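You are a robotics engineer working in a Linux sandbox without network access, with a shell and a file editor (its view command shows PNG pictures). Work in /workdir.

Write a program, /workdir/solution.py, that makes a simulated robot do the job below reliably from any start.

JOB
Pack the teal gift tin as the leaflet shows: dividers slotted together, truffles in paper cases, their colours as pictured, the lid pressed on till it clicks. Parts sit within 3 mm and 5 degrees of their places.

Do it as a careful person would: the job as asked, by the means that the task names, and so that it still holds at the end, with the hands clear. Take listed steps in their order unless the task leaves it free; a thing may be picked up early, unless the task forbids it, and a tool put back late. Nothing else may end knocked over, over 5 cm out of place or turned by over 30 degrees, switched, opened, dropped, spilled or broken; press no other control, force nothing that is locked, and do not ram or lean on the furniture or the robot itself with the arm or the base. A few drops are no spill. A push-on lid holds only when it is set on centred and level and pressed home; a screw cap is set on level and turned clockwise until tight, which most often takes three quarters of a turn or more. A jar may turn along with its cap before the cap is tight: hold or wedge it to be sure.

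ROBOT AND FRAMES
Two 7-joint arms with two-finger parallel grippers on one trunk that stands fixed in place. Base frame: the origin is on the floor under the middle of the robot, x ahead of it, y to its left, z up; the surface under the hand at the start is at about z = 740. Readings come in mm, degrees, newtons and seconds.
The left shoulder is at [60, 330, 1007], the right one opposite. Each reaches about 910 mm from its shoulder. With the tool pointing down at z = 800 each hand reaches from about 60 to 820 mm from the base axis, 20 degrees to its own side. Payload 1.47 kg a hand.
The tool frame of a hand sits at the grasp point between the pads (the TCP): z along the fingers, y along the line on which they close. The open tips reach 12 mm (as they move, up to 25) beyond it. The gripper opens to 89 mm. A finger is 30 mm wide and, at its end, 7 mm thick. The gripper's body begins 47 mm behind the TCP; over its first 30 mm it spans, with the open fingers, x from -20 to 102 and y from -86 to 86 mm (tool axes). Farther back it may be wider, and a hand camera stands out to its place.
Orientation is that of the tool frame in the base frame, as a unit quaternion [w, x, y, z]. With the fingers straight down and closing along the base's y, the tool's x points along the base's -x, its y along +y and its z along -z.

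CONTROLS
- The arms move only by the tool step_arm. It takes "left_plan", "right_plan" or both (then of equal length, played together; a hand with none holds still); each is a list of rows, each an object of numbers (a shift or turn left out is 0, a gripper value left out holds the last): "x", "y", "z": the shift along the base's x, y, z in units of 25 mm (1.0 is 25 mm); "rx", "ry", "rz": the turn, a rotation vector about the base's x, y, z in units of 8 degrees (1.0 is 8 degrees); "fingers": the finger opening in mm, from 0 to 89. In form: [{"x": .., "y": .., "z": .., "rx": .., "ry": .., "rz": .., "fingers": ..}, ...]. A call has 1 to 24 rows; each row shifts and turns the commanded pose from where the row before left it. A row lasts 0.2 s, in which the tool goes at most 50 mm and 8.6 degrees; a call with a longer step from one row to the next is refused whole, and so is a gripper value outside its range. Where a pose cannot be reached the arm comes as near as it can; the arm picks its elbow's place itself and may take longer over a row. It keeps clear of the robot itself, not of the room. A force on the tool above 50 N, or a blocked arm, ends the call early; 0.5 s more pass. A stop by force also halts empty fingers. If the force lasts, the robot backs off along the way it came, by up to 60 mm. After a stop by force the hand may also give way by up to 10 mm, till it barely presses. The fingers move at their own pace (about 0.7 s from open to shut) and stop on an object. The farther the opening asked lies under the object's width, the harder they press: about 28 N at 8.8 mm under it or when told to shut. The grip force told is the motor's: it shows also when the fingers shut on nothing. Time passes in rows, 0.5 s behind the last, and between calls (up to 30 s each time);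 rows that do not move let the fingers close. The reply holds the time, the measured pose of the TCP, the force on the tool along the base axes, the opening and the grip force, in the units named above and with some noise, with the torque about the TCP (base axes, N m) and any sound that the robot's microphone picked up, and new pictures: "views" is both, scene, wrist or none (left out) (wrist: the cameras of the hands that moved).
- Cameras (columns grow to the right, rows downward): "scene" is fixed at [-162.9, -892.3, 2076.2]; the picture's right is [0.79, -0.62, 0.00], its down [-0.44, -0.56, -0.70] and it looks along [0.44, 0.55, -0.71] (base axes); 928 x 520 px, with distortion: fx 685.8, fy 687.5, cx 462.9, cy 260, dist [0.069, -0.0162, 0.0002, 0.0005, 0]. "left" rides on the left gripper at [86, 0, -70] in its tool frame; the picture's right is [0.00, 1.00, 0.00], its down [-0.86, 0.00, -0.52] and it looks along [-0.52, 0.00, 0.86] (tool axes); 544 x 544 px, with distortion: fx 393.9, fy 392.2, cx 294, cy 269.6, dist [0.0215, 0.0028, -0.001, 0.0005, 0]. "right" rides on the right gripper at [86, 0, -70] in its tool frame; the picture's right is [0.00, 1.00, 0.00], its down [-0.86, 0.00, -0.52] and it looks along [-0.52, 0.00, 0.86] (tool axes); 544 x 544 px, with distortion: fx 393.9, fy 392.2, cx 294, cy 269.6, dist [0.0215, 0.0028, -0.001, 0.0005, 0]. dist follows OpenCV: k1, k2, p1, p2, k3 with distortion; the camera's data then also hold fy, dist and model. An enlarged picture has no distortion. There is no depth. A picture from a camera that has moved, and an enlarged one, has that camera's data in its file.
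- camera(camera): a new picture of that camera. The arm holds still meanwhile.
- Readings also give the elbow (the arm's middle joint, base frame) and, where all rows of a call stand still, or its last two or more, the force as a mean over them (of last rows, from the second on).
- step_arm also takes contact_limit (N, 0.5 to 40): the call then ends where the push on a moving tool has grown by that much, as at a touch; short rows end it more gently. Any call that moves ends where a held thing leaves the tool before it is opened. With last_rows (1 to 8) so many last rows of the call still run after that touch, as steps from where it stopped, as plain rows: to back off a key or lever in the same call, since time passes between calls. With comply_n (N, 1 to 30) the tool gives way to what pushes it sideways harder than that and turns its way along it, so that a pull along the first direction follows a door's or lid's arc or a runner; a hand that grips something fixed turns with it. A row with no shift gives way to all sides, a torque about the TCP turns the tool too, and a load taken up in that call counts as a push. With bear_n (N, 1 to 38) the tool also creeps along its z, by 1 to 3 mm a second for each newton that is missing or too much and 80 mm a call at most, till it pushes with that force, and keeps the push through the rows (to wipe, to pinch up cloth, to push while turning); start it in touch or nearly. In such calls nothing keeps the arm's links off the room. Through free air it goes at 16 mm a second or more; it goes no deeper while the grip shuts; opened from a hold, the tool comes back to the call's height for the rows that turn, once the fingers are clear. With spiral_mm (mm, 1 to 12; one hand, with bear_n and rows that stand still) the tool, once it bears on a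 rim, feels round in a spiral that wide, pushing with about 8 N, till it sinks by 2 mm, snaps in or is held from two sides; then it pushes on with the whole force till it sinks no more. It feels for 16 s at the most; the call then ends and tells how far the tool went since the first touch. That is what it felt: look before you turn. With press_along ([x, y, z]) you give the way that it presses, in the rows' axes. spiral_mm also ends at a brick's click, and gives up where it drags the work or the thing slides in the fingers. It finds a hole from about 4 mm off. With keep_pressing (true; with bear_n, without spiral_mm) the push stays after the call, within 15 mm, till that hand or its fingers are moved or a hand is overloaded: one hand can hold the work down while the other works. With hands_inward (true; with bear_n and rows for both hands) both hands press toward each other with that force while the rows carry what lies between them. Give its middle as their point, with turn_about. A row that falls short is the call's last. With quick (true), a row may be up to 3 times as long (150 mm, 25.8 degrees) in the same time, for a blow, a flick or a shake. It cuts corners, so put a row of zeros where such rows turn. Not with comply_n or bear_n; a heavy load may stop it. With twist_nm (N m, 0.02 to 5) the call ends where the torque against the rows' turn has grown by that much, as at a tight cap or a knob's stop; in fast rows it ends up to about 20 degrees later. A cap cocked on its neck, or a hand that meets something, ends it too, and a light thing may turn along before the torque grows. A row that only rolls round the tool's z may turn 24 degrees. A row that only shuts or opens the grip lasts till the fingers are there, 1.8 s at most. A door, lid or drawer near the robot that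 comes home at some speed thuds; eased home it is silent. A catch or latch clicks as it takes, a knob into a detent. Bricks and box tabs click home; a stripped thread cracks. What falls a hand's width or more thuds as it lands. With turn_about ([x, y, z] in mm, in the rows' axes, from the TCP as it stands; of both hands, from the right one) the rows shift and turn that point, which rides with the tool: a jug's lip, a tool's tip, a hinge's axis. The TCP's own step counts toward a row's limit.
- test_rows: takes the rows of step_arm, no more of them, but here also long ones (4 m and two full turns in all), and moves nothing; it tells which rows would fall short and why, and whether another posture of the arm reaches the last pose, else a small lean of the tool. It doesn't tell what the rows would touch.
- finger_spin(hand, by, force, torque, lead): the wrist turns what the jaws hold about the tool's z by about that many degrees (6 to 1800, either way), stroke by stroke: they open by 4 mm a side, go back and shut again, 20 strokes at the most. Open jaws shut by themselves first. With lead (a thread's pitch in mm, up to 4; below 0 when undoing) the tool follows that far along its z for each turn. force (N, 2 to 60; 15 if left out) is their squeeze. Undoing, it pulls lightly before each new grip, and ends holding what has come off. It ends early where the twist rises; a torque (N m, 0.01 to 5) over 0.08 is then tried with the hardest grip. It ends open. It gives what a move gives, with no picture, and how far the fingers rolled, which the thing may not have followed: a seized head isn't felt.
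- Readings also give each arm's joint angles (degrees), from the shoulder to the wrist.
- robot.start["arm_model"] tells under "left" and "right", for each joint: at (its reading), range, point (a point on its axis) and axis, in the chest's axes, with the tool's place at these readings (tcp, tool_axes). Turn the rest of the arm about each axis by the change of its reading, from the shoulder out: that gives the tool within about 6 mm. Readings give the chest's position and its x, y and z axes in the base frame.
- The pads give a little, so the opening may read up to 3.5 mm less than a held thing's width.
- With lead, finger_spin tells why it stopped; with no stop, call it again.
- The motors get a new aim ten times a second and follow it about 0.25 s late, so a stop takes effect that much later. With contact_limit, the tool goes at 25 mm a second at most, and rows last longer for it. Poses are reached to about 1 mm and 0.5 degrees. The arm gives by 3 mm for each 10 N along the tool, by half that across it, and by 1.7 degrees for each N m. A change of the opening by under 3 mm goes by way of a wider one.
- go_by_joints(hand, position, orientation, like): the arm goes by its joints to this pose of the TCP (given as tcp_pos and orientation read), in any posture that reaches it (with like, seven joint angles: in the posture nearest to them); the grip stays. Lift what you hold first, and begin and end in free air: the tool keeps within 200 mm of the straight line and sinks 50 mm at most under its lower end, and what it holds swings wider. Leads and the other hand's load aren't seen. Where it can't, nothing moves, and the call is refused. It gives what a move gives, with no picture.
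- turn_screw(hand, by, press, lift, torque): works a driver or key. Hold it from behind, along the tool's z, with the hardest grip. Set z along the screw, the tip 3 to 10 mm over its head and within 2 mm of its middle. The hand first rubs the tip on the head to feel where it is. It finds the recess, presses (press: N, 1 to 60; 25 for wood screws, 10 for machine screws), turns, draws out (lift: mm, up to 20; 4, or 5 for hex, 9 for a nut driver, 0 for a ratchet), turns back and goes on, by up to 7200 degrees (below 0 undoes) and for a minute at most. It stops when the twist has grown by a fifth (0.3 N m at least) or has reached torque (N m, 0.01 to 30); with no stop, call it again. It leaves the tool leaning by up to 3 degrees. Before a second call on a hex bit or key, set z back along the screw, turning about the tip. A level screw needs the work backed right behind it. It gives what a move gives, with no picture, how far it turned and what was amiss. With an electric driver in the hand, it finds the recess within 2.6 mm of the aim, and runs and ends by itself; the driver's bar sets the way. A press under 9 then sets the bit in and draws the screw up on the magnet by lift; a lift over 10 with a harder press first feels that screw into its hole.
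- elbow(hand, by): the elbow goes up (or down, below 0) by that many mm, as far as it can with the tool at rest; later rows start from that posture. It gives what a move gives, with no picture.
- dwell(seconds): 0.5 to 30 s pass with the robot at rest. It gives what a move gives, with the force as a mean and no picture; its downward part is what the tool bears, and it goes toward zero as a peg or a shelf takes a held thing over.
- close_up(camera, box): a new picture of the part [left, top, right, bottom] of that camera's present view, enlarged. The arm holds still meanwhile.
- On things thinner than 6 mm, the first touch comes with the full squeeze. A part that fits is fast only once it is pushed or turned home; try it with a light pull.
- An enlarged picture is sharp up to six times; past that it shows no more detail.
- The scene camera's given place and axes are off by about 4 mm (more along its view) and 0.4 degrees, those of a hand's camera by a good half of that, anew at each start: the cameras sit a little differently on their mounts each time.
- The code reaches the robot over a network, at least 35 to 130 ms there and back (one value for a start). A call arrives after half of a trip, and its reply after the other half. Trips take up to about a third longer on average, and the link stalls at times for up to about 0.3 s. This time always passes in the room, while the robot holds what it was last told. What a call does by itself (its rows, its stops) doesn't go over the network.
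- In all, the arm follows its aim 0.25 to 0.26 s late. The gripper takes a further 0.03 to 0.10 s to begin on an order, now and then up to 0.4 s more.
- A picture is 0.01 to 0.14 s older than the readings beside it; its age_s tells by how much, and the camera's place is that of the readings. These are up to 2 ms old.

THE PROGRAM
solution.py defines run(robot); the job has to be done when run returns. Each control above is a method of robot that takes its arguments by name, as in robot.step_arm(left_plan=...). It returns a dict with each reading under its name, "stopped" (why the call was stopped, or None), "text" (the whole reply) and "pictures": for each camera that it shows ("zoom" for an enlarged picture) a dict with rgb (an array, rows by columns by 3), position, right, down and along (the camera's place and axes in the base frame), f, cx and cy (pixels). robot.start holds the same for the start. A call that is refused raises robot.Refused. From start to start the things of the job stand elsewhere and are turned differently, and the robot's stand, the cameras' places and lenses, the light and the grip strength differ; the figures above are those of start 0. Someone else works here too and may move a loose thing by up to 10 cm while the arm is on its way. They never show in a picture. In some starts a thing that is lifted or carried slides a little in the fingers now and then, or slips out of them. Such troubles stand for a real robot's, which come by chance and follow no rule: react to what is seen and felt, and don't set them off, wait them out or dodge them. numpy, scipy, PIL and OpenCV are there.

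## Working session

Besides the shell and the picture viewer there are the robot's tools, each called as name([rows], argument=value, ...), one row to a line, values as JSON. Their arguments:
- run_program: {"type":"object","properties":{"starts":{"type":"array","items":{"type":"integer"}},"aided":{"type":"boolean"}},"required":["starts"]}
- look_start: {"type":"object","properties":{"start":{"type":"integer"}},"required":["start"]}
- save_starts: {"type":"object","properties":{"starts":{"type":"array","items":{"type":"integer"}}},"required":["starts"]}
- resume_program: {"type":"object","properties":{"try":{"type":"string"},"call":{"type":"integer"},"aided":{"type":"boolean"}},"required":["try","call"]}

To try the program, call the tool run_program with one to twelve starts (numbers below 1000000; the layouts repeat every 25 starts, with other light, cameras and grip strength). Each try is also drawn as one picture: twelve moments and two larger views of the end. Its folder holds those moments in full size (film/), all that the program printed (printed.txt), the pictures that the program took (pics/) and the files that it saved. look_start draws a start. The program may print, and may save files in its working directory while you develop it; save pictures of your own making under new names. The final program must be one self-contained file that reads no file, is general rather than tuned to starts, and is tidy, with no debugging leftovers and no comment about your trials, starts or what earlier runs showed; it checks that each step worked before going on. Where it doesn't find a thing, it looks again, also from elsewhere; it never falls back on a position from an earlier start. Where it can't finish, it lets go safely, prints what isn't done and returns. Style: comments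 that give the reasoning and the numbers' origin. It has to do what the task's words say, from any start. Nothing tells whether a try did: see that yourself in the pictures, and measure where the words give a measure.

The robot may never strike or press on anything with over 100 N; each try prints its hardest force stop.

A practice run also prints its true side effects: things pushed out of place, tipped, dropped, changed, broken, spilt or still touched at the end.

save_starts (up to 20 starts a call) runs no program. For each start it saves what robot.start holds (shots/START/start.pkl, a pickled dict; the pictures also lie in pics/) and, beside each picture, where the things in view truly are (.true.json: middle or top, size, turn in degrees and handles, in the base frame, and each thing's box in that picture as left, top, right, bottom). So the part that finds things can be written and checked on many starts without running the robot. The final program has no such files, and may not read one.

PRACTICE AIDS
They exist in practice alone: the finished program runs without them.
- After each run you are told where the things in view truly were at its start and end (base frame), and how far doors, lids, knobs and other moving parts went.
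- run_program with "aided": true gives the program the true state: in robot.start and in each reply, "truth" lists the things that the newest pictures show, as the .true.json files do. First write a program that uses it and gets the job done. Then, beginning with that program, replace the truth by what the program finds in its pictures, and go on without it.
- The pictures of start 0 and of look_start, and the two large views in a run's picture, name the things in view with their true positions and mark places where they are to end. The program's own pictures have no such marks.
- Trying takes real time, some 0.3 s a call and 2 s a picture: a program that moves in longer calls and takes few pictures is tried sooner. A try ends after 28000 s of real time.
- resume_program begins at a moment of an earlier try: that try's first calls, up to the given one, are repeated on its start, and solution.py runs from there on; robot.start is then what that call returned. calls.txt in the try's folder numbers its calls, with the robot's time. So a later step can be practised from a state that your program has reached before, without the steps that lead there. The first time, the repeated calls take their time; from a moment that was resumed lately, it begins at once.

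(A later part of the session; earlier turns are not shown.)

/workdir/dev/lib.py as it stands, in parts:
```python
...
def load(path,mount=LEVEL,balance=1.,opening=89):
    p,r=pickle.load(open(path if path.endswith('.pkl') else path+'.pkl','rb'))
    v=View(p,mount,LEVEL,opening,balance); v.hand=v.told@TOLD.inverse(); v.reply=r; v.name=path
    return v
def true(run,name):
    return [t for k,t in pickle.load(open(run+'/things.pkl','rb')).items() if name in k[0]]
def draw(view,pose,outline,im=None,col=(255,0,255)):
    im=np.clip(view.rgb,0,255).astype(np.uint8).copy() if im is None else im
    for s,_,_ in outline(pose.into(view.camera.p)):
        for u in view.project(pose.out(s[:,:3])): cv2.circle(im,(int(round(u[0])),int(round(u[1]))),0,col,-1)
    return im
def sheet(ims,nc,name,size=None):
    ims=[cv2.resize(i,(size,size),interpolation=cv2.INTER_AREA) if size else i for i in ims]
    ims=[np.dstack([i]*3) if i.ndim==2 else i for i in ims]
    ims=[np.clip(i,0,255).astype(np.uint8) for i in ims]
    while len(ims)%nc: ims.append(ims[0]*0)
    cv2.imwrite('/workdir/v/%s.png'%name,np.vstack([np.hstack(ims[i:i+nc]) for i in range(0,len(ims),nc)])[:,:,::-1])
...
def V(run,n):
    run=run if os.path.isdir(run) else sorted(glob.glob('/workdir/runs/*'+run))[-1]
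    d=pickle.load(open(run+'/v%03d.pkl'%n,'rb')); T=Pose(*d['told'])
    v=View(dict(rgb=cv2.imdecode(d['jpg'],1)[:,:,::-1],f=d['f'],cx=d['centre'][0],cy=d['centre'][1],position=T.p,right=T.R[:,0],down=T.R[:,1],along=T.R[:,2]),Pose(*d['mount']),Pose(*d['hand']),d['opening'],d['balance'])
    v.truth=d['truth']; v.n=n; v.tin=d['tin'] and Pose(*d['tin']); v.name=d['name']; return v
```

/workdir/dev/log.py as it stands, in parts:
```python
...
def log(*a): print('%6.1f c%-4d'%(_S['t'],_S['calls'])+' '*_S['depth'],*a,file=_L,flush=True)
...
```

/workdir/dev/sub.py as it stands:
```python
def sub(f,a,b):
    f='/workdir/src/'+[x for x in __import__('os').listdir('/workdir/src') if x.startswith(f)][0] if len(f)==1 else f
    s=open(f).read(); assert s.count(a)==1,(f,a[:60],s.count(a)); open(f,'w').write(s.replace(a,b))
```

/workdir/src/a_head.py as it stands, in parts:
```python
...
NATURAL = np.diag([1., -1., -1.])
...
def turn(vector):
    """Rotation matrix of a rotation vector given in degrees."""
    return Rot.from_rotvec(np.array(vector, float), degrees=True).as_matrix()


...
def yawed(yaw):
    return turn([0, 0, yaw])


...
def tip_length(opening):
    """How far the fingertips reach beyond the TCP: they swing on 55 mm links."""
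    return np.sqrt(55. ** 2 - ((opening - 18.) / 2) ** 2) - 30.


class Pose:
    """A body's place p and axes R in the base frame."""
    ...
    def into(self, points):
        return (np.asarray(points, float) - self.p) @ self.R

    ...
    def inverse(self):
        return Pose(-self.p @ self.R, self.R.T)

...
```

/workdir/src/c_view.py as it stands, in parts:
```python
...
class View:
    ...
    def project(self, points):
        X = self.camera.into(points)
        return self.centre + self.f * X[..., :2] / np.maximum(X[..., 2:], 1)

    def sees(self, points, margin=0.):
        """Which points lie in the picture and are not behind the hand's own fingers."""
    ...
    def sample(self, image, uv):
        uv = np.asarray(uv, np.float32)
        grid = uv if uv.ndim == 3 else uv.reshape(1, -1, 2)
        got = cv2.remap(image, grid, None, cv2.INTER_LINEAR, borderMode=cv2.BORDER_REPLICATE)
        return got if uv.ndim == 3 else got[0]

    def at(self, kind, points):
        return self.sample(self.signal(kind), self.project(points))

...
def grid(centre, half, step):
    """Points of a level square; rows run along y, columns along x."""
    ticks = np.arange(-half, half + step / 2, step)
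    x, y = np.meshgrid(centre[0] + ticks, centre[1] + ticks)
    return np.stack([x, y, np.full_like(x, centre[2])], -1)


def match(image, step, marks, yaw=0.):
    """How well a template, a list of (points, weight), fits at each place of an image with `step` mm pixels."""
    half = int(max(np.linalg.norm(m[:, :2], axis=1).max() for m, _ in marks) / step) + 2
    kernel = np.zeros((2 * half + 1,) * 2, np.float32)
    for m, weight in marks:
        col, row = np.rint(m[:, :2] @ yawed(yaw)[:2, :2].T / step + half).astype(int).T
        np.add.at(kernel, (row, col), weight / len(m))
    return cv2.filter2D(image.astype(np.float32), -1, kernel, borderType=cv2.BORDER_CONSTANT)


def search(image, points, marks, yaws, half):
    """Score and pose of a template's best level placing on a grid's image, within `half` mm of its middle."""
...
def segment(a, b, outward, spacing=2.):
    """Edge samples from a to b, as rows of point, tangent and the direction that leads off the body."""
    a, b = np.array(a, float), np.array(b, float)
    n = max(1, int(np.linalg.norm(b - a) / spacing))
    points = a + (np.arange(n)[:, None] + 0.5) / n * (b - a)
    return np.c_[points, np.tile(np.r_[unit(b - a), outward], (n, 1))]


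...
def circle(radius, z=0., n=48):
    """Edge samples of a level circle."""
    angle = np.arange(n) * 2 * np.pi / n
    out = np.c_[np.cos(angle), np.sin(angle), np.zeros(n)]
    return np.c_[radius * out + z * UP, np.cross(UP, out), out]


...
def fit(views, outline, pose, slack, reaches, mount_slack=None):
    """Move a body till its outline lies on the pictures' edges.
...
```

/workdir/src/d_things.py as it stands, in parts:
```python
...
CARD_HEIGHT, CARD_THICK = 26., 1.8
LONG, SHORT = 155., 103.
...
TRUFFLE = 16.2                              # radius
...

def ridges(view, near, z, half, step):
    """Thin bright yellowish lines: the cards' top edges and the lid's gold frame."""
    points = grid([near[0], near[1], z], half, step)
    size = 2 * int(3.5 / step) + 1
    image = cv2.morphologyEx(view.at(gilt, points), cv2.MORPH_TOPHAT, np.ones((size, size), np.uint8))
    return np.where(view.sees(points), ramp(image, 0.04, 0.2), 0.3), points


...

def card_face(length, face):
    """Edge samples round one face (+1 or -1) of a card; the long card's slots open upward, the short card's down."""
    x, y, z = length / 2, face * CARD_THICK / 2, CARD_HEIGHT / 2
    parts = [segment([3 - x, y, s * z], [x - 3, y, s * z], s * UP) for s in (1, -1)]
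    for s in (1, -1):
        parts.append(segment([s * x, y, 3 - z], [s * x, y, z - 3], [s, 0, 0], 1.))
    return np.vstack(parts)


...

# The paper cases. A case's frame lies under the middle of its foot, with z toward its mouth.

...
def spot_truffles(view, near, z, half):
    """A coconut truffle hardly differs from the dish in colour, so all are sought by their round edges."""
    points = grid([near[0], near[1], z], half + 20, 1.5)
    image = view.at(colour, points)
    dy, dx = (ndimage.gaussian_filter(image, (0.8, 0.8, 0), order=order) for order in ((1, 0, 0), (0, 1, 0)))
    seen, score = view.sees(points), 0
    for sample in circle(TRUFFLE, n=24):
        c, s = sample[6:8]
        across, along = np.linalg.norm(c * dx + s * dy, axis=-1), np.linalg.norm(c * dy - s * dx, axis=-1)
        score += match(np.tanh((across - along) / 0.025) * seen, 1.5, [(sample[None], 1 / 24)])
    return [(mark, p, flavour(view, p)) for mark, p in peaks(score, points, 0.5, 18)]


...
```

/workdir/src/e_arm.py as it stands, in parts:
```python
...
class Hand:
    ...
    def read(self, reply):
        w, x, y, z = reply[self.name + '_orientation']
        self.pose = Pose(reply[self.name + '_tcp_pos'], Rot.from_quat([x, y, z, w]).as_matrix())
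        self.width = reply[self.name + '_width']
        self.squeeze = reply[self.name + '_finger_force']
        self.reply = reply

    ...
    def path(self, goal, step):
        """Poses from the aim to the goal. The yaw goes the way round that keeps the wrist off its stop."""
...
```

View /workdir/v/a.png

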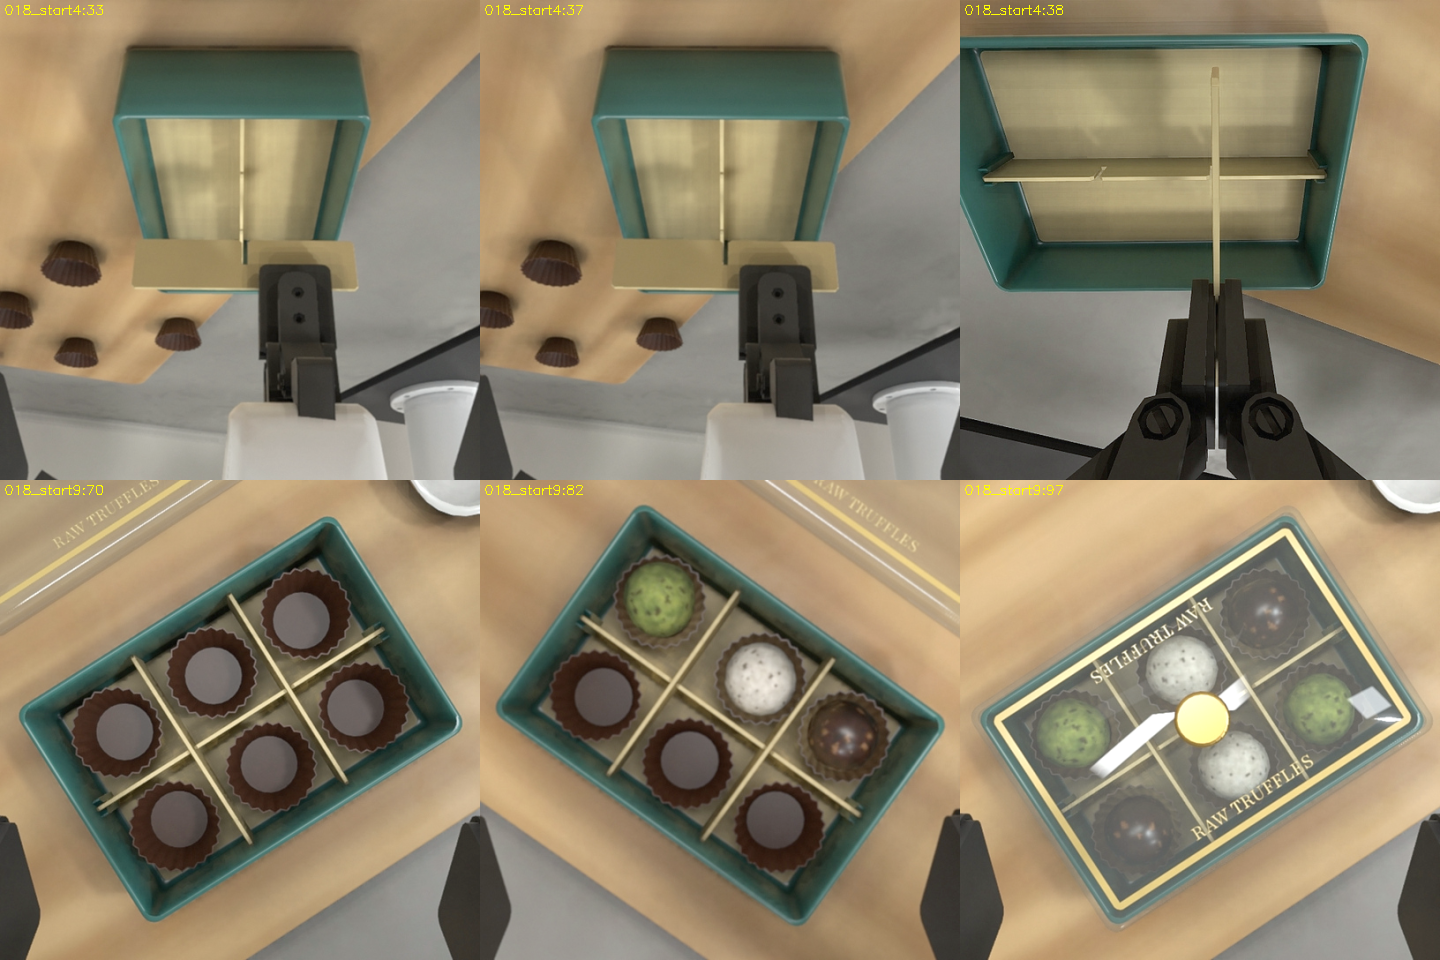

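```bash
cd /workdir && ls runs | tr '\n' ' '; grep -H "spot_held" runs/01[1-9]*/log.txt | sed 's/runs\///; s/\/log.txt: *[0-9.]* c[0-9]* *= spot_held//' | cut -c1-150; sed -n 176,180p runs/018_start4/calls.txt | cut -c1-400
```

```text
002_start1 004_start0 005_start5 006_start23 007_start23 008_start23 009_start23 010_start1 010_start5 010_start7 010_start8 011_start13 011_start2 011_start4 011_start9 012_start13 012_start2 012_start4 012_start9 013_start13 013_start4 013_start9 014_start4 014_start9 015_start4 015_start9 016_start13 016_start9 017_start13 017_start4 017_start9 018_start13 018_start4 018_start9 019_start13 019_start9 012_start13 v024 (<518.1,52.7,838.4 y-2.2 t0.4> 0.69) TRUE long divider [519.0, 53.0, 839.0] y-2.0 t0
012_start13 v043 (<546.0,50.8,839.8 y-91.9 t0.7> 0.52) TRUE short divider [546.0, 52.0, 839.0] y-92.0 t0
012_start13 v069 (<494.3,54.6,837.4 y-91.8 t1.4> 0.59) TRUE short divider [494.0, 55.0, 839.0] y-92.0 t0
012_start2 v038 (<519.4,33.6,841.3 y-90.8 t0.3> 0.68) TRUE long divider [520.0, 34.0, 841.0] y-91.0 t0
012_start2 v045 (<516.9,8.8,838.7 y-1.1 t0.3> 0.77) TRUE short divider [517.0, 8.0, 840.0] y-1.0 t0
012_start2 v052 (<518.3,59.7,840.0 y-1.3 t0.3> 0.84) TRUE short divider [519.0, 59.0, 841.0] y-1.0 t0
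012_start4 v024 (<502.5,8.9,839.5 y-64.5 t0.4> 0.69) TRUE long divider [502.0, 9.0, 840.0] y-64.0 t0
012_start4 v031 (<510.8,-16.8,843.4 y25.3 t3.5> 0.39) TRUE short divider [511.0, -17.0, 839.0] y25.0 t0
012_start4 v033 (<513.0,-15.7,844.0 y25.3 t3.8> 0.32) TRUE short divider [513.0, -16.0, 839.0] y25.0 t0
012_start4 v040 (<489.6,28.5,838.9 y24.0 t1.5> 0.54) TRUE short divider [490.0, 29.0, 839.0] y24.0 t0
012_start9 v024 (<538.8,12.0,838.4 y-89.8 t0.3> 0.78) TRUE long divider [539.0, 12.0, 839.0] y-90.0 t0
012_start9 v031 (<552.1,-13.2,857.4 y0.4 t8.5> 0.15) TRUE short divider [540.0, -13.0, 838.0] y0.0 t0
012_start9 v038 (<541.1,38.1,837.9 y-0.0 t0.2> 0.84) TRUE short divider [541.0, 38.0, 838.0] y0.0 t0
013_start13 v024 (<518.4,52.7,838.3 y-2.1 t1.0> 0.73) TRUE long divider [519.0, 53.0, 839.0] y-2.0 t1
013_start13 v031 (<543.2,49.4,840.9 y-92.6 t1.3> 0.41) TRUE short divider [543.0, 52.0, 840.0] y-93.0 t1
013_start13 v038 (<490.5,51.7,838.9 y-92.8 t0.6> 0.85) TRUE short divider [491.0, 53.0, 839.0] y-93.0 t0
013_start4 v030 (<503.9,8.4,840.1 y-64.8 t0.3> 0.69) TRUE long divider [504.0, 9.0, 841.0] y115.0 t0
013_start4 v037 (<515.7,-15.1,843.9 y24.7 t5.1> 0.30) TRUE short divider [516.0, -15.0, 840.0] y25.0 t0
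013_start4 v044 (<491.0,30.6,836.4 y25.0 t2.3> 0.65) TRUE short divider [491.0, 31.0, 837.0] y25.0 t4
013_start9 v024 (<538.3,10.8,838.3 y-90.2 t0.2> 0.75) TRUE long divider [538.0, 10.0, 839.0] y-90.0 t0
013_start9 v031 (<549.6,-15.2,844.7 y-0.4 t11.3> 0.17) TRUE short divider [539.0, -16.0, 840.0] y-1.0 t0
013_start9 v038 (<540.9,37.7,837.7 y-0.2 t0.1> 0.87) TRUE short divider [541.0, 37.0, 838.0] y0.0 t0
017_start13 v024 (<517.5,52.3,839.2 y-2.2 t0.5> 0.75) TRUE long divider [518.0, 52.0, 840.0] y-2.0 t0
017_start13 v031 (<544.0,38.9,842.0 y-92.5 t1.3> 0.38) TRUE short divider [544.0, 53.0, 841.0] y-93.0 t0
017_start13 v038 (<490.3,45.8,858.7 y-92.7 t9.7> 0.12) TRUE short divider [490.0, 52.0, 838.0] y-93.0 t0
017_start13 v040 (<491.3,50.9,839.2 y-92.8 t0.3> 0.84) TRUE short divider [491.0, 52.0, 839.0] y-93.0 t0
017_start4 v024 (<502.9,7.8,840.6 y-64.3 t0.2> 0.68) TRUE long divider [503.0, 8.0, 841.0] y-64.0 t0
017_start4 v026 (<502.1,7.3,840.3 y-64.8 t0.3> 0.68) TRUE long divider [502.0, 8.0, 841.0] y-65.0 t0
017_start4 v033 (<512.8,-19.4,846.7 y26.1 t0.2> 0.22) TRUE short divider [513.0, -18.0, 840.0] y26.0 t1
017_start4 v040 (<490.7,28.7,839.0 y25.7 t1.5> 0.70) TRUE short divider [491.0, 29.0, 839.0] y26.0 t0
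017_start9 v024 (<538.4,9.6,838.2 y-89.8 t0.3> 0.77) TRUE long divider [539.0, 10.0, 839.0] y-90.0 t0
017_start9 v026 (<538.7,11.1,840.1 y-89.8 t0.1> 0.83) TRUE long divider [539.0, 11.0, 840.0] y-90.0 t0
017_start9 v033 (<537.8,-16.3,840.6 y0.3 t2.7> 0.43) TRUE short divider [538.0, -16.0, 839.0] y0.0 t0
017_start9 v040 (<549.6,37.2,837.2 y0.2 t0.5> 0.55) TRUE short divider [541.0, 37.0, 838.0] y1.0 t0
017_start9 v042 (<540.2,35.4,839.5 y0.6 t0.4> 0.48) TRUE short divider [531.0, 36.0, 840.0] y1.0 t1
017_start9 v044 (<530.2,35.1,839.2 y0.6 t0.2> 0.68) TRUE short divider [531.0, 36.0, 839.0] y1.0 t0
018_start13 v024 (<516.9,51.8,838.7 y-1.7 t0.3> 0.73) TRUE long divider [517.0, 52.0, 839.0] y-2.0 t0
018_start13 v026 (<518.3,52.8,841.0 y-1.9 t0.4> 0.75) TRUE long divider [518.0, 53.0, 842.0] y-2.0 t0
018_start13 v028 (<514.2,52.0,840.6 y-2.1 t0.1> 0.50) TRUE long divider [517.0, 52.0, 841.0] y-2.0 t0
018_start13 v030 (<516.5,53.6,839.4 y-2.1 t0.2> 0.49) TRUE long divider [519.0, 53.0, 840.0] y-2.0 t1
018_start13 v032 (<518.3,52.9,839.3 y-2.2 t0.5> 0.72) TRUE long divider [519.0, 53.0, 840.0] y-2.0 t1
018_start13 v039 (<540.7,39.6,840.3 y-92.3 t1.2> 0.35) TRUE short divider [542.0, 53.0, 840.0] y-92.0 t0
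018_start13 v046 (<488.1,52.4,839.1 y-92.4 t1.4> 0.57) TRUE short divider [489.0, 53.0, 840.0] y-93.0 t0
018_start4 v024 (<503.2,9.3,837.8 y-65.0 t0.8> 0.64) TRUE long divider [502.0, 10.0, 839.0] y-65.0 t1
018_start4 v026 (<503.7,8.8,839.3 y-65.1 t0.4> 0.67) TRUE long divider [503.0, 9.0, 840.0] y-65.0 t0
018_start4 v033 (<506.4,-17.1,824.7 y25.1 t19.6> 0.13) TRUE short divider [511.0, -15.0, 839.0] y25.0 t0
018_start4 v035 (<510.1,-15.5,845.6 y25.1 t0.3> 0.38) TRUE short divider [510.0, -15.0, 839.0] y25.0 t0
018_start4 v037 (<509.8,-14.8,840.7 y25.1 t0.3> 0.29) TRUE short divider [511.0, -15.0, 839.0] y25.0 t0
018_start4 v039 (<510.8,-16.9,839.6 y25.1 t2.3> 0.42) TRUE short divider [511.0, -16.0, 841.0] y25.0 t0
018_start4 v041 (<505.3,-18.2,824.6 y25.0 t20.7> 0.14) TRUE short divider [510.0, -16.0, 839.0] y25.0 t0
018_start4 v045 (<512.1,-13.6,848.9 y25.4 t0.7> 0.79) TRUE short divider [512.0, -13.0, 850.0] y25.0 t0
018_start4 v052 (<491.7,33.6,841.1 y25.5 t1.0> 0.71) TRUE short divider [492.0, 34.0, 841.0] y25.0 t0
018_start9 v024 (<536.9,10.0,837.2 y-90.2 t0.2> 0.75) TRUE long divider [537.0, 10.0, 838.0] y-90.0 t0
018_start9 v031 (<552.3,-14.2,841.7 y-0.6 t4.1> 0.27) TRUE short divider [542.0, -15.0, 839.0] y-1.0 t0
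018_start9 v033 (<538.5,-15.7,840.2 y-0.6 t0.2> 0.49) TRUE short divider [538.0, -16.0, 840.0] y-1.0 t0
018_start9 v040 (<549.4,36.4,839.1 y-0.3 t0.3> 0.54) TRUE short divider [538.0, 36.0, 840.0] y0.0 t0
018_start9 v042 (<526.0,36.8,839.6 y-0.3 t0.4> 0.68) TRUE short divider [526.0, 37.0, 840.0] y0.0 t0
176 277.3 s step_arm
177 278.1 s step_arm
178 279.2 s step_arm
179 280.5 s step_arm
180 281.3 s step_arm
```

```bash
cd /workdir && cat > dev/held_set.py <<'E'
exec(open('/workdir/dev/lib.py').read())
import re
def held_set(pattern='runs/0[1-9]*/log.txt'):
    out=[]
    for f in sorted(glob.glob('/workdir/'+pattern)):
        for m in re.finditer(r'spot_held v(\d+) \(<([-\d.]+),([-\d.]+),([-\d.]+) y([-\d.]+) t[\d.]+> ([\d.]+)\) TRUE (\w+) divider \[([^\]]*)\] y([-\d.]+) t(\d+)',open(f).read()):
            run=os.path.dirname(f); n=int(m[1])
            if not os.path.exists(run+'/v%03d.pkl'%n): continue
            v=V(run,n); w=V(run,n-1); L=LONG if m[7]=='long' else SHORT
            held=Pose([0 if L==LONG else 24,0,tip_length(0)+13-9],NATURAL)
            out.append((run[-12:].strip('/s')+':%d'%n,v,w.hand,w.hand@held,L,np.array(eval(m[8]))))
    return out
E
cat > dev/t_x.py <<'E'
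exec(open('/workdir/dev/held_set.py').read())
S=held_set(); ims=[]
for name,v,hand,exp,L,tr in S[::3]:
    face=np.sign(exp.into(v.camera.p)[1])
    plane=exp@Pose([0,face*.9,0],turn([90,0,0])); pts=grid([0,0,0],95,0.4)[160:315][::-1]
    im=np.clip(255*(v.sample(v.rgb,v.project(plane.out(pts)))/255)**.8,0,255).astype(np.uint8).copy(); cv2.putText(im,name,(4,14),0,.45,(255,255,0),1); ims.append(im)
sheet(ims,3,'a')
E
rm -f v/a.png; python3 dev/t_x.py
```

```text
(no output)
```

View /workdir/v/a.png

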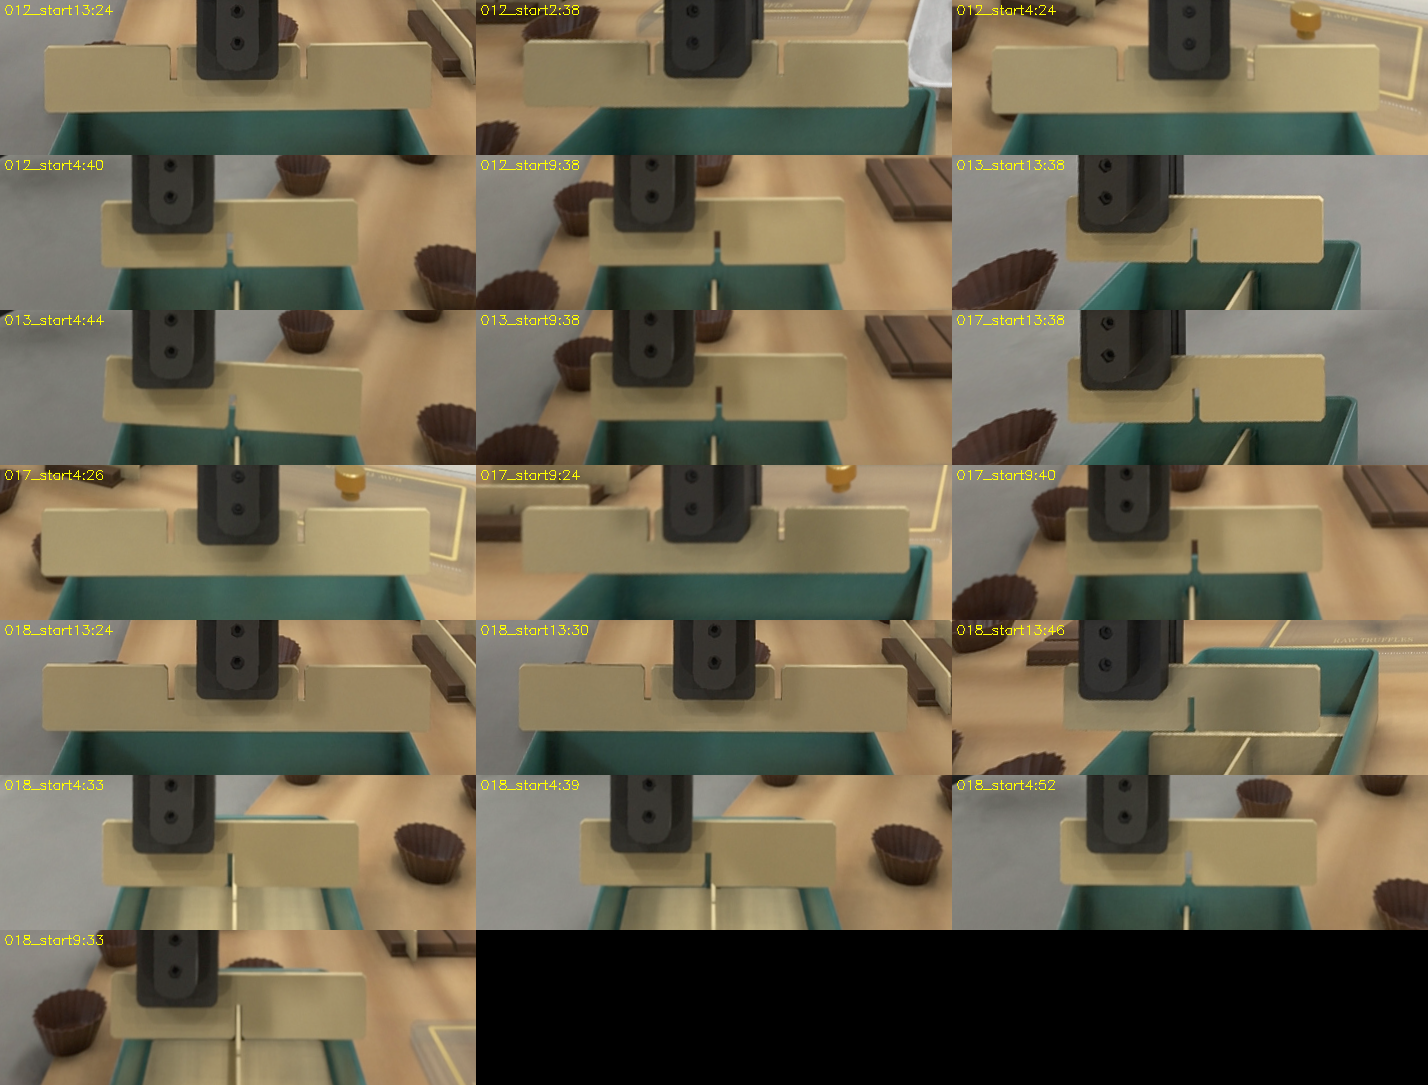

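```bash
cd /workdir && cat > /tmp/e.py <<'E'
exec(open('dev/sub.py').read())
sub('c','''    """How well a template, a list of (points, weight), fits at each place of an image with `step` mm pixels."""
''','''    """How well a template, a list of (samples, weight), fits at each place of an image with `step` mm pixels.

    The image may be an edge_map; then each entry of the template must run one way.
    """
    if callable(image):
        return sum(match(image(yawed(yaw) @ m[0, 6:9]), step, [(m, weight)], yaw) for m, weight in marks)
''')
sub('d','''def ridges(view''','''def edge_map(view, points, seen=True):
    """A function that tells how plainly an edge lies across a direction at each point of a grid, from -1 to 1."""
    image, seen = view.at(colour, points), view.sees(points) & seen
    dy, dx = (ndimage.gaussian_filter(image, (0.8, 0.8, 0), order=order) for order in ((1, 0, 0), (0, 1, 0)))

    def across(way):
        change, rest = (np.linalg.norm(c * dx + s * dy, axis=-1) for c, s in (way[:2], (-way[1], way[0])))
        return np.tanh((change - rest) / 0.025) * seen
    return across


def ridges(view''')
s=open('src/d_things.py').read()
a=s.index('def card_face'); b=s.index('# The paper cases')
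s=s[:a]+'''def card_face(length):
    """The long edges, ends and slots of a card's face, in a frame with y toward its top edge.

    Slots are 2.5 mm wide: two run down from the long card's top edge, one up from the short card's bottom edge.
    """
    x, y = length / 2, CARD_HEIGHT / 2
    slots, way = ((-26, 26), 1) if length == LONG else ((0,), -1)
    return [np.vstack(parts) for parts in (
        [segment([3 - x, s * y, 0], [x - 3, s * y, 0], [0, s, 0], 1.) for s in (1, -1)],
        [segment([s * x, 3 - y, 0], [s * x, y - 3, 0], [s, 0, 0], 0.8) for s in (1, -1)],
        [segment([at + s * 1.25, way, 0], [at + s * 1.25, way * 10, 0], [-s, 0, 0], 0.8) for at in slots for s in (1, -1)])]


def spot_face(view, expected, length, half, turns, hidden=None):
    """A card that may be `half` mm off and turned by one of `turns` in the plane where it is expected."""
    face = Pose([0, np.sign(expected.into(view.camera.p)[1]) * CARD_THICK / 2, 0], turn([90, 0, 0]))
    plane, points, parts = expected @ face, grid([0, 0, 0], length / 2 + half + 5, 0.8), card_face(length)
    edges = edge_map(view, plane.out(points), True if hidden is None else ~hidden(plane.out(points)))
    _, found = search(edges, points, list(zip(parts, (0.5, 0.3, 0.2))), turns, half)
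    samples = np.vstack(parts)
    if hidden is not None:
        samples = samples[~hidden((plane @ found).out(samples[:, :3]))]
    pose, share = fit([view], lambda eye: [(samples, colour, 0.05)], plane @ found, [1.5, 1.5, 0, 0, 0, 1.5], [1., 1.])
    return pose @ face.inverse(), share


def spot_held(view, expected, length, holder):
    """A card that another hand pinches. It can only have slid and turned in the plane between the pads."""
    def hidden(points):
        return (np.abs(holder.into(points)[..., 0]) < 19) & (holder.into(points)[..., 2] < tip_length(0) + 5)
    return spot_face(view, expected, length, 20, np.arange(-30, 30.1, 1.), hidden)


'''+s[b:]
a=s.index('    image = view.at(colour, points)\n    dy, dx'); b=s.index('    return [(mark, p, flavour')
s=s[:a]+'''    score = match(edge_map(view, points), 1.5, [(sample[None], 1 / 24) for sample in circle(TRUFFLE, n=24)])
'''+s[b:]
open('src/d_things.py','w').write(s)
E
python3 /tmp/e.py; cat > dev/t_held.py <<'E'
exec(open('/workdir/dev/held_set.py').read())
S=held_set(); out=[]
for name,v,hand,exp,L,tr in S:
    fit([v], tin_outline, v.tin, np.zeros(6), [3, 1.5], mount_slack=[1, 1, 1, 0, 0, 0])
    t=time.process_time(); p,sh=spot_held(v,exp,L,hand); t=time.process_time()-t
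    e=(p.p-tr)@exp.R; out.append('%s %4.1f %4.1f t%.1f %.2f'%(name.replace('_start','s'),e[0],e[2],p.tilt,sh))
for i in range(0,len(out),4): print(' | '.join(out[i:i+4]))
print(t)
E
python3 dev/t_held.py
```

```text
012s13:24 -0.9 -0.6 t0.4 0.71 | 012s13:43  0.2 -0.0 t0.4 0.68 | 012s13:69  0.6 -0.8 t0.2 0.65 | 012s2:38  0.3  0.3 t0.3 0.71
012s2:45 -0.1 -1.3 t0.4 0.71 | 012s2:52 -0.7 -1.0 t0.4 0.79 | 012s4:24  0.3  0.1 t0.6 0.67 | 012s4:31 -0.2 -0.6 t0.4 0.76
012s4:33  0.2 -0.0 t0.4 0.71 | 012s4:40 -0.6 -0.7 t0.4 0.79 | 012s9:24  0.2 -0.6 t0.3 0.73 | 012s9:31 -0.2  0.3 t0.7 0.62
012s9:38  0.3 -0.1 t0.2 0.90 | 013s13:24 -0.8 -0.7 t1.0 0.73 | 013s13:31  1.7  0.1 t0.4 0.63 | 013s13:38  1.3 -0.1 t0.6 0.85
013s4:30  0.6  0.5 t0.3 0.49 | 013s4:37 -0.3 -0.6 t0.5 0.77 | 013s4:44 -0.2 -1.2 t3.5 0.90 | 013s9:24 -0.4 -0.7 t0.2 0.75
013s9:31  0.5 -0.6 t0.4 0.52 | 013s9:38 -0.0 -0.2 t0.1 0.86 | 017s13:24 -0.5 -0.8 t0.5 0.75 | 017s13:31  1.7  0.9 t1.3 0.59
017s13:38  1.4  0.4 t0.3 0.74 | 017s13:40  1.1  0.2 t0.2 0.84 | 017s4:24  0.1 -0.3 t0.3 0.71 | 017s4:26  0.7 -0.6 t0.3 0.69
017s4:33 -0.7  0.2 t0.5 0.58 | 017s4:40 -0.4 -0.7 t0.2 0.75 | 017s9:24  0.6 -0.8 t0.3 0.72 | 017s9:26  0.0  0.1 t0.1 0.73
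017s9:33 -0.4  0.4 t0.3 0.45 | 017s9:40 -0.5 -0.7 t0.5 0.91 | 017s9:42 -0.1 -0.4 t0.4 0.77 | 017s9:44 -0.2  0.1 t0.2 0.77
018s13:24 -0.2 -0.3 t0.3 0.74 | 018s13:26  0.2 -1.0 t0.3 0.71 | 018s13:28 -0.5 -0.4 t0.1 0.73 | 018s13:30 -0.3 -0.5 t0.3 0.69
018s13:32 -0.8 -0.7 t0.5 0.75 | 018s13:39  0.4 -0.7 t0.1 0.57 | 018s13:46  0.7 -0.3 t0.5 0.55 | 018s4:24  1.1 -0.6 t1.6 0.66
018s4:26  0.5  0.7 t0.4 0.51 | 018s4:33 -0.4 -0.4 t0.7 0.61 | 018s4:35 -0.1  0.1 t1.1 0.68 | 018s4:37 -0.8 -1.2 t0.8 0.69
018s4:39 -0.2 -0.5 t1.0 0.65 | 018s4:41  0.3  0.1 t1.1 0.66 | 018s4:45 -0.2 -1.1 t0.7 0.83 | 018s4:52 -0.5 -0.6 t0.2 0.74
018s9:24  0.0 -0.8 t0.2 0.72 | 018s9:31  0.0 -0.2 t0.6 0.61 | 018s9:33  0.4  0.4 t0.6 0.54 | 018s9:40 -0.5 -0.8 t0.0 0.69
018s9:42  0.3  0.8 t0.9 0.50
1.8166494239999906
```

```bash
cd /workdir && grep -v "watch\|follow_tin" runs/018_start13/log.txt | sed -n 14,40p | cut -c1-170;  grep -h "27.00 ->" runs/01[2378]*/log.txt | sed 's/.*27.00 -> //' | cut -d' ' -f1 | sort -n | tr '\n' ' '; python3 - <<'E'
import json,glob,numpy as np
for s in range(25):
    T={}
    for f in glob.glob(f'/workdir/shots/{s}/pics/*.true.json'):
        d=json.load(open(f)); d=d['things'] if isinstance(d,dict) else d
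        for t in d: T[(t['name'],tuple(t.get('centre',t.get('top',[0]))))]=t
    if s==0: print(sorted(set(k[0] for k in T)))
    hold=[k[1] for k in T if 'long' in k[0]][0]; cs=np.array([k[1] for k in T if 'case' in k[0]])
    short=np.array([k[1] for k in T if 'divider' in k[0]]).mean(0)
    print(s,len(cs),'cases rel holder x',(cs[:,0]-short[0]).min().round(),(cs[:,0]-short[0]).max().round(),'y',(cs[:,1]-short[1]).min().round(),(cs[:,1]-short[1]).max().round(),'ntruf',sum('truffle' in k[0] for k in T),end=' | ' if s%2==0 else '\n')
E
```

```text
 119.3 c59    = approach left <744.5,224.2,799.3 y-90.2 t0.0> 13.00 -> 0.24 err [-0.1  0.4]
 120.3 c60    = grip left 0 -> 1.70 23.3N
 122.7 c62   = take -> left 
 122.7 c62   > insert the long divider left
 131.2 c68     = spot_held v024 (<516.9,51.8,838.7 y-1.7 t0.3> 0.73) TRUE long divider [517.0, 52.0, 839.0] y-2.0 t0
 141.5 c75    = approach left <518.7,52.9,842.5 y-2.0 t0.1> 0.00 -> 0.60 err [-0.4 -0.3]
 142.7 c76    = approach left <518.7,52.9,801.5 y-2.0 t0.1> 27.00 -> 36.40 err [-0.5  0. ]
 149.1 c81     = spot_held v026 (<518.3,52.8,841.0 y-1.9 t0.4> 0.75) TRUE long divider [518.0, 53.0, 842.0] y-2.0 t0
 162.1 c91    = approach left <517.9,52.8,842.1 y-2.1 t0.4> 0.00 -> -0.85 err [-0.6 -0.4]
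 163.2 c92    = approach left <517.9,52.8,801.1 y-2.1 t0.4> 27.00 -> 37.45 err [-0.8 -0.1]
 170.0 c97     = spot_held v028 (<514.2,52.0,840.6 y-2.1 t0.1> 0.50) TRUE long divider [517.0, 52.0, 841.0] y-2.0 t0
 181.8 c106   = approach left <519.6,53.0,842.5 y-2.2 t0.4> 0.00 -> 0.06 err [-0.3 -0.3]
 183.0 c107   = approach left <519.6,53.0,801.5 y-2.2 t0.4> 27.00 -> 37.46 err [ 0.3 -0.4]
 189.1 c112    = spot_held v030 (<516.5,53.6,839.4 y-2.1 t0.2> 0.49) TRUE long divider [519.0, 53.0, 840.0] y-2.0 t1
 202.8 c122   = approach left <519.0,52.9,842.4 y-2.2 t0.2> 0.00 -> 0.15 err [ 0.1 -0.6]
 203.9 c123   = approach left <519.0,52.9,801.4 y-2.2 t0.2> 27.00 -> 37.35 err [-0.2 -0.7]
 210.1 c128    = spot_held v032 (<518.3,52.9,839.3 y-2.2 t0.5> 0.72) TRUE long divider [519.0, 53.0, 840.0] y-2.0 t1
 218.8 c133   = approach left <516.7,52.8,842.3 y-2.2 t0.3> 0.00 -> 0.32 err [0.1 0.1]
 227.8 c141   = approach left <516.7,52.8,801.3 y-2.2 t0.3> 27.00 -> -0.28 err [-0.   0.8]
 229.2 c142   = grip left 10 -> 9.90 0.2N
 234.3 c146  = inspect  -> v033 TRUE tin [516.0, 54.0, 776.0] y-2.0 (est-true [-0.5 -0.8]); l[ 0  0 19] y0 t0
 234.3 c146  = spot_standing v033 (<519.6,53.2,772.5 y-2.3 t0.0> 0.79) TRUE long divider [516.0, 54.0, 773.0] y-2.0 t0
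 234.3 c146  = done the long divider v033 -> False skew -0.0 flush False
 234.3 c146  > press the long divider left
 250.6 c157  = inspect  -> v035 TRUE tin [516.0, 54.0, 776.0] y-2.0 (est-true [-0.7 -0.6]); l[ 0  0 19] y0 t0
 250.6 c157  = spot_standing v035 (<511.5,53.6,772.5 y-2.3 t0.0> 0.79) TRUE long divider [516.0, 54.0, 773.0] y-2.0 t0
 250.6 c157  = done the long divider v035 -> True skew 0.0 flush True
-0.74 -0.59 -0.34 -0.28 -0.27 -0.22 -0.20 -0.17 -0.14 -0.11 -0.07 -0.06 -0.05 0.03 0.06 0.09 0.09 0.14 0.15 0.19 0.21 0.32 0.43 0.43 0.47 0.58 0.62 0.66 0.68 0.80 0.81 1.18 1.36 1.67 1.67 1.89 10.56 11.29 11.77 20.59 36.40 36.71 37.07 37.35 37.45 37.46 37.48 38.37 38.66 38.89 39.17 39.27 39.37 39.47 39.49 39.57 39.74 ['coconut truffle', 'dark truffle', 'gift tin', 'long divider', 'paper case', 'pistachio truffle', 'short divider']
0 6 cases rel holder x -294.0 101.0 y -75.0 162.0 ntruf 6 | 1 6 cases rel holder x -266.0 -73.0 y -92.0 154.0 ntruf 6
2 6 cases rel holder x -258.0 -58.0 y -140.0 134.0 ntruf 6 | 3 6 cases rel holder x -253.0 105.0 y -132.0 152.0 ntruf 6
4 6 cases rel holder x -254.0 -25.0 y -73.0 162.0 ntruf 6 | 5 6 cases rel holder x -266.0 114.0 y -161.0 162.0 ntruf 6
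6 6 cases rel holder x -241.0 -3.0 y -342.0 151.0 ntruf 6 | 7 6 cases rel holder x -290.0 98.0 y -24.0 156.0 ntruf 6
8 6 cases rel holder x -266.0 103.0 y -89.0 151.0 ntruf 6 | 9 6 cases rel holder x -269.0 -72.0 y -131.0 135.0 ntruf 6
10 6 cases rel holder x -273.0 -34.0 y -58.0 152.0 ntruf 6 | 11 6 cases rel holder x -267.0 -17.0 y -200.0 128.0 ntruf 6
12 6 cases rel holder x -294.0 100.0 y -289.0 98.0 ntruf 6 | 13 6 cases rel holder x -273.0 -19.0 y -65.0 140.0 ntruf 6
14 6 cases rel holder x -269.0 102.0 y -356.0 139.0 ntruf 6 | 15 6 cases rel holder x -251.0 -131.0 y -68.0 160.0 ntruf 6
16 6 cases rel holder x -271.0 105.0 y -126.0 157.0 ntruf 6 | 17 6 cases rel holder x -263.0 -18.0 y -136.0 145.0 ntruf 5
18 6 cases rel holder x -259.0 -50.0 y -76.0 116.0 ntruf 6 | 19 6 cases rel holder x -291.0 83.0 y -41.0 153.0 ntruf 6
20 6 cases rel holder x -260.0 -12.0 y -57.0 97.0 ntruf 6 | 21 6 cases rel holder x -290.0 -13.0 y -126.0 133.0 ntruf 6
22 6 cases rel holder x -271.0 -5.0 y -88.0 130.0 ntruf 6 | 23 6 cases rel holder x -273.0 -55.0 y -119.0 141.0 ntruf 6
24 6 cases rel holder x -261.0 -91.0 y -154.0 166.0 ntruf 6 | 
```

```bash
cd /workdir && grep "follow_tin\|= watch\|calibrate ->\|inspect" runs/018_start13/log.txt | head -22 | cut -c1-190; cat > dev/t_x.py <<'E'
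exec(open('/workdir/dev/held_set.py').read())
for n in (23,25,27,29,31):
    v=V('018_start13',n); p=v.tin; t=[t for t in v.truth if 'tin' in t['name']][0]
    o=[]
    for i in range(3): p,sh=fit([v],tin_outline,p,[2,2,0,0,0,1.5],[4,2,1.2]); o.append('%s %.2f'%(p.p[:2].round(1),sh))
    print(n,t['centre'],v.tin.p[:2],o)
ims=[]
for n in (23,24):
    v=V('018_start13',n); ims.append(draw(v,v.tin,tin_outline))
sheet(ims,2,'a',640)
E
rm -f v/a.png; python3 dev/t_x.py
```

```text
  68.7 c33   = calibrate -> None [ 0.4  -0.18 -0.66] [-0.03 -0.05  0.38] <518.2,52.5,753.5 y-2.1 t0.2> eye  TRUE tin [519.0, 53.0, 776.0] y-2.0 (est-true [-0.8 -0.5]);
  96.5 c48   = calibrate -> None [-0.81  0.12  4.51] [0.05 0.12 0.25] <518.4,52.9,753.5 y-2.0 t0.1> eye  TRUE tin [519.0, 53.0, 776.0] y-2.0 (est-true [-0.6 -0.1]);
 101.7 c50   = inspect  -> v021 TRUE tin [519.0, 53.0, 776.0] y-2.0 (est-true [-0.9 -0.3]);
 126.5 c65    = follow_tin  left -> (True v023) <518.3,52.9,753.5 y-2.0 t0.1> TRUE long divider [517.0, 52.0, 839.0] y-2.0 t0
 135.9 c69    = watch -> <-0.4,-0.0,29.0 y0.0 t0.2> 
 145.0 c79    = follow_tin  left -> (True v025) <517.6,52.8,753.5 y-2.1 t0.1> TRUE long divider [518.0, 53.0, 842.0] y-2.0 t0
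 153.8 c82    = watch -> <-0.5,-0.0,28.6 y0.0 t0.5> 
 165.3 c95    = follow_tin  left -> (True v027) <516.0,53.1,753.5 y-2.2 t0.1> TRUE long divider [518.0, 52.0, 841.0] y-2.0 t0
 174.5 c98    = watch -> <-3.8,-0.0,29.0 y0.0 t0.5> 
 185.1 c110   = follow_tin  left -> (True v029) <516.0,53.1,753.5 y-2.2 t0.1> TRUE long divider [519.0, 53.0, 840.0] y-2.0 t1
 194.6 c113   = watch -> <-3.1,-0.0,28.8 y0.0 t0.2> 
 206.0 c126   = follow_tin  left -> (True v031) <516.0,52.8,753.5 y-2.2 t0.1> TRUE long divider [519.0, 53.0, 840.0] y-2.0 t1
 214.8 c129   = watch -> <-0.5,-0.0,28.8 y0.0 t0.2> 
 234.3 c146  = inspect  -> v033 TRUE tin [516.0, 54.0, 776.0] y-2.0 (est-true [-0.5 -0.8]); l[ 0  0 19] y0 t0
 238.1 c148   = follow_tin  left -> (True v034) <515.2,53.7,753.5 y-2.2 t0.1> TRUE gift tin [516.0, 54.0, 776.0] y-2.0 t0
 250.6 c157  = inspect  -> v035 TRUE tin [516.0, 54.0, 776.0] y-2.0 (est-true [-0.7 -0.6]); l[ 0  0 19] y0 t0
 252.2 c159  = inspect  -> v036 TRUE tin [516.0, 54.0, 776.0] y-2.0 (est-true [-0.8 -0.6]); l[ 0  0 19] y0 t0
 273.8 c174   = follow_tin  left -> (True v038) <515.6,53.3,753.5 y-2.4 t0.1> TRUE short divider [541.0, 53.0, 840.0] y-92.0 t0
 283.2 c179   = watch -> <24.0,0.0,28.3 y0.0 t0.0> 
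 298.5 c191  = inspect  -> v040 TRUE tin [516.0, 53.0, 776.0] y-2.0 (est-true [-0.3 -0.1]); l[ 0  0 19] y0 t0 s[25 -1 20] y0 t0
 301.4 c193   = follow_tin  left -> (True v041) <515.7,52.7,753.5 y-2.4 t0.1> TRUE short divider [541.0, 51.0, 773.0] y-92.0 t0
 313.9 c202  = inspect  -> v042 TRUE tin [516.0, 53.0, 776.0] y-2.0 (est-true [-0.2 -0.3]); l[ 0  0 19] y0 t0 s[26  0 20] y0 t0
23 [519.0, 53.0, 776.0] [518.09  52.71] ['[518.3  52.9] 1.00', '[518.3  52.9] 1.00', '[518.3  52.9] 1.00']
25 [518.0, 53.0, 776.0] [518.3   52.89] ['[517.7  52.8] 1.00', '[517.7  52.8] 1.00', '[517.7  52.8] 1.00']
27 [517.0, 53.0, 776.0] [517.62  52.81] ['[516.1  53.1] 1.00', '[516.   53.1] 1.00', '[516.   53.1] 1.00']
29 [517.0, 53.0, 776.0] [516.    53.12] ['[516.   53.1] 1.00', '[516.   53.1] 1.00', '[516.   53.1] 1.00']
31 [517.0, 53.0, 776.0] [515.99  53.05] ['[516.   52.8] 1.00', '[516.   52.8] 1.00', '[516.   52.8] 1.00']
```

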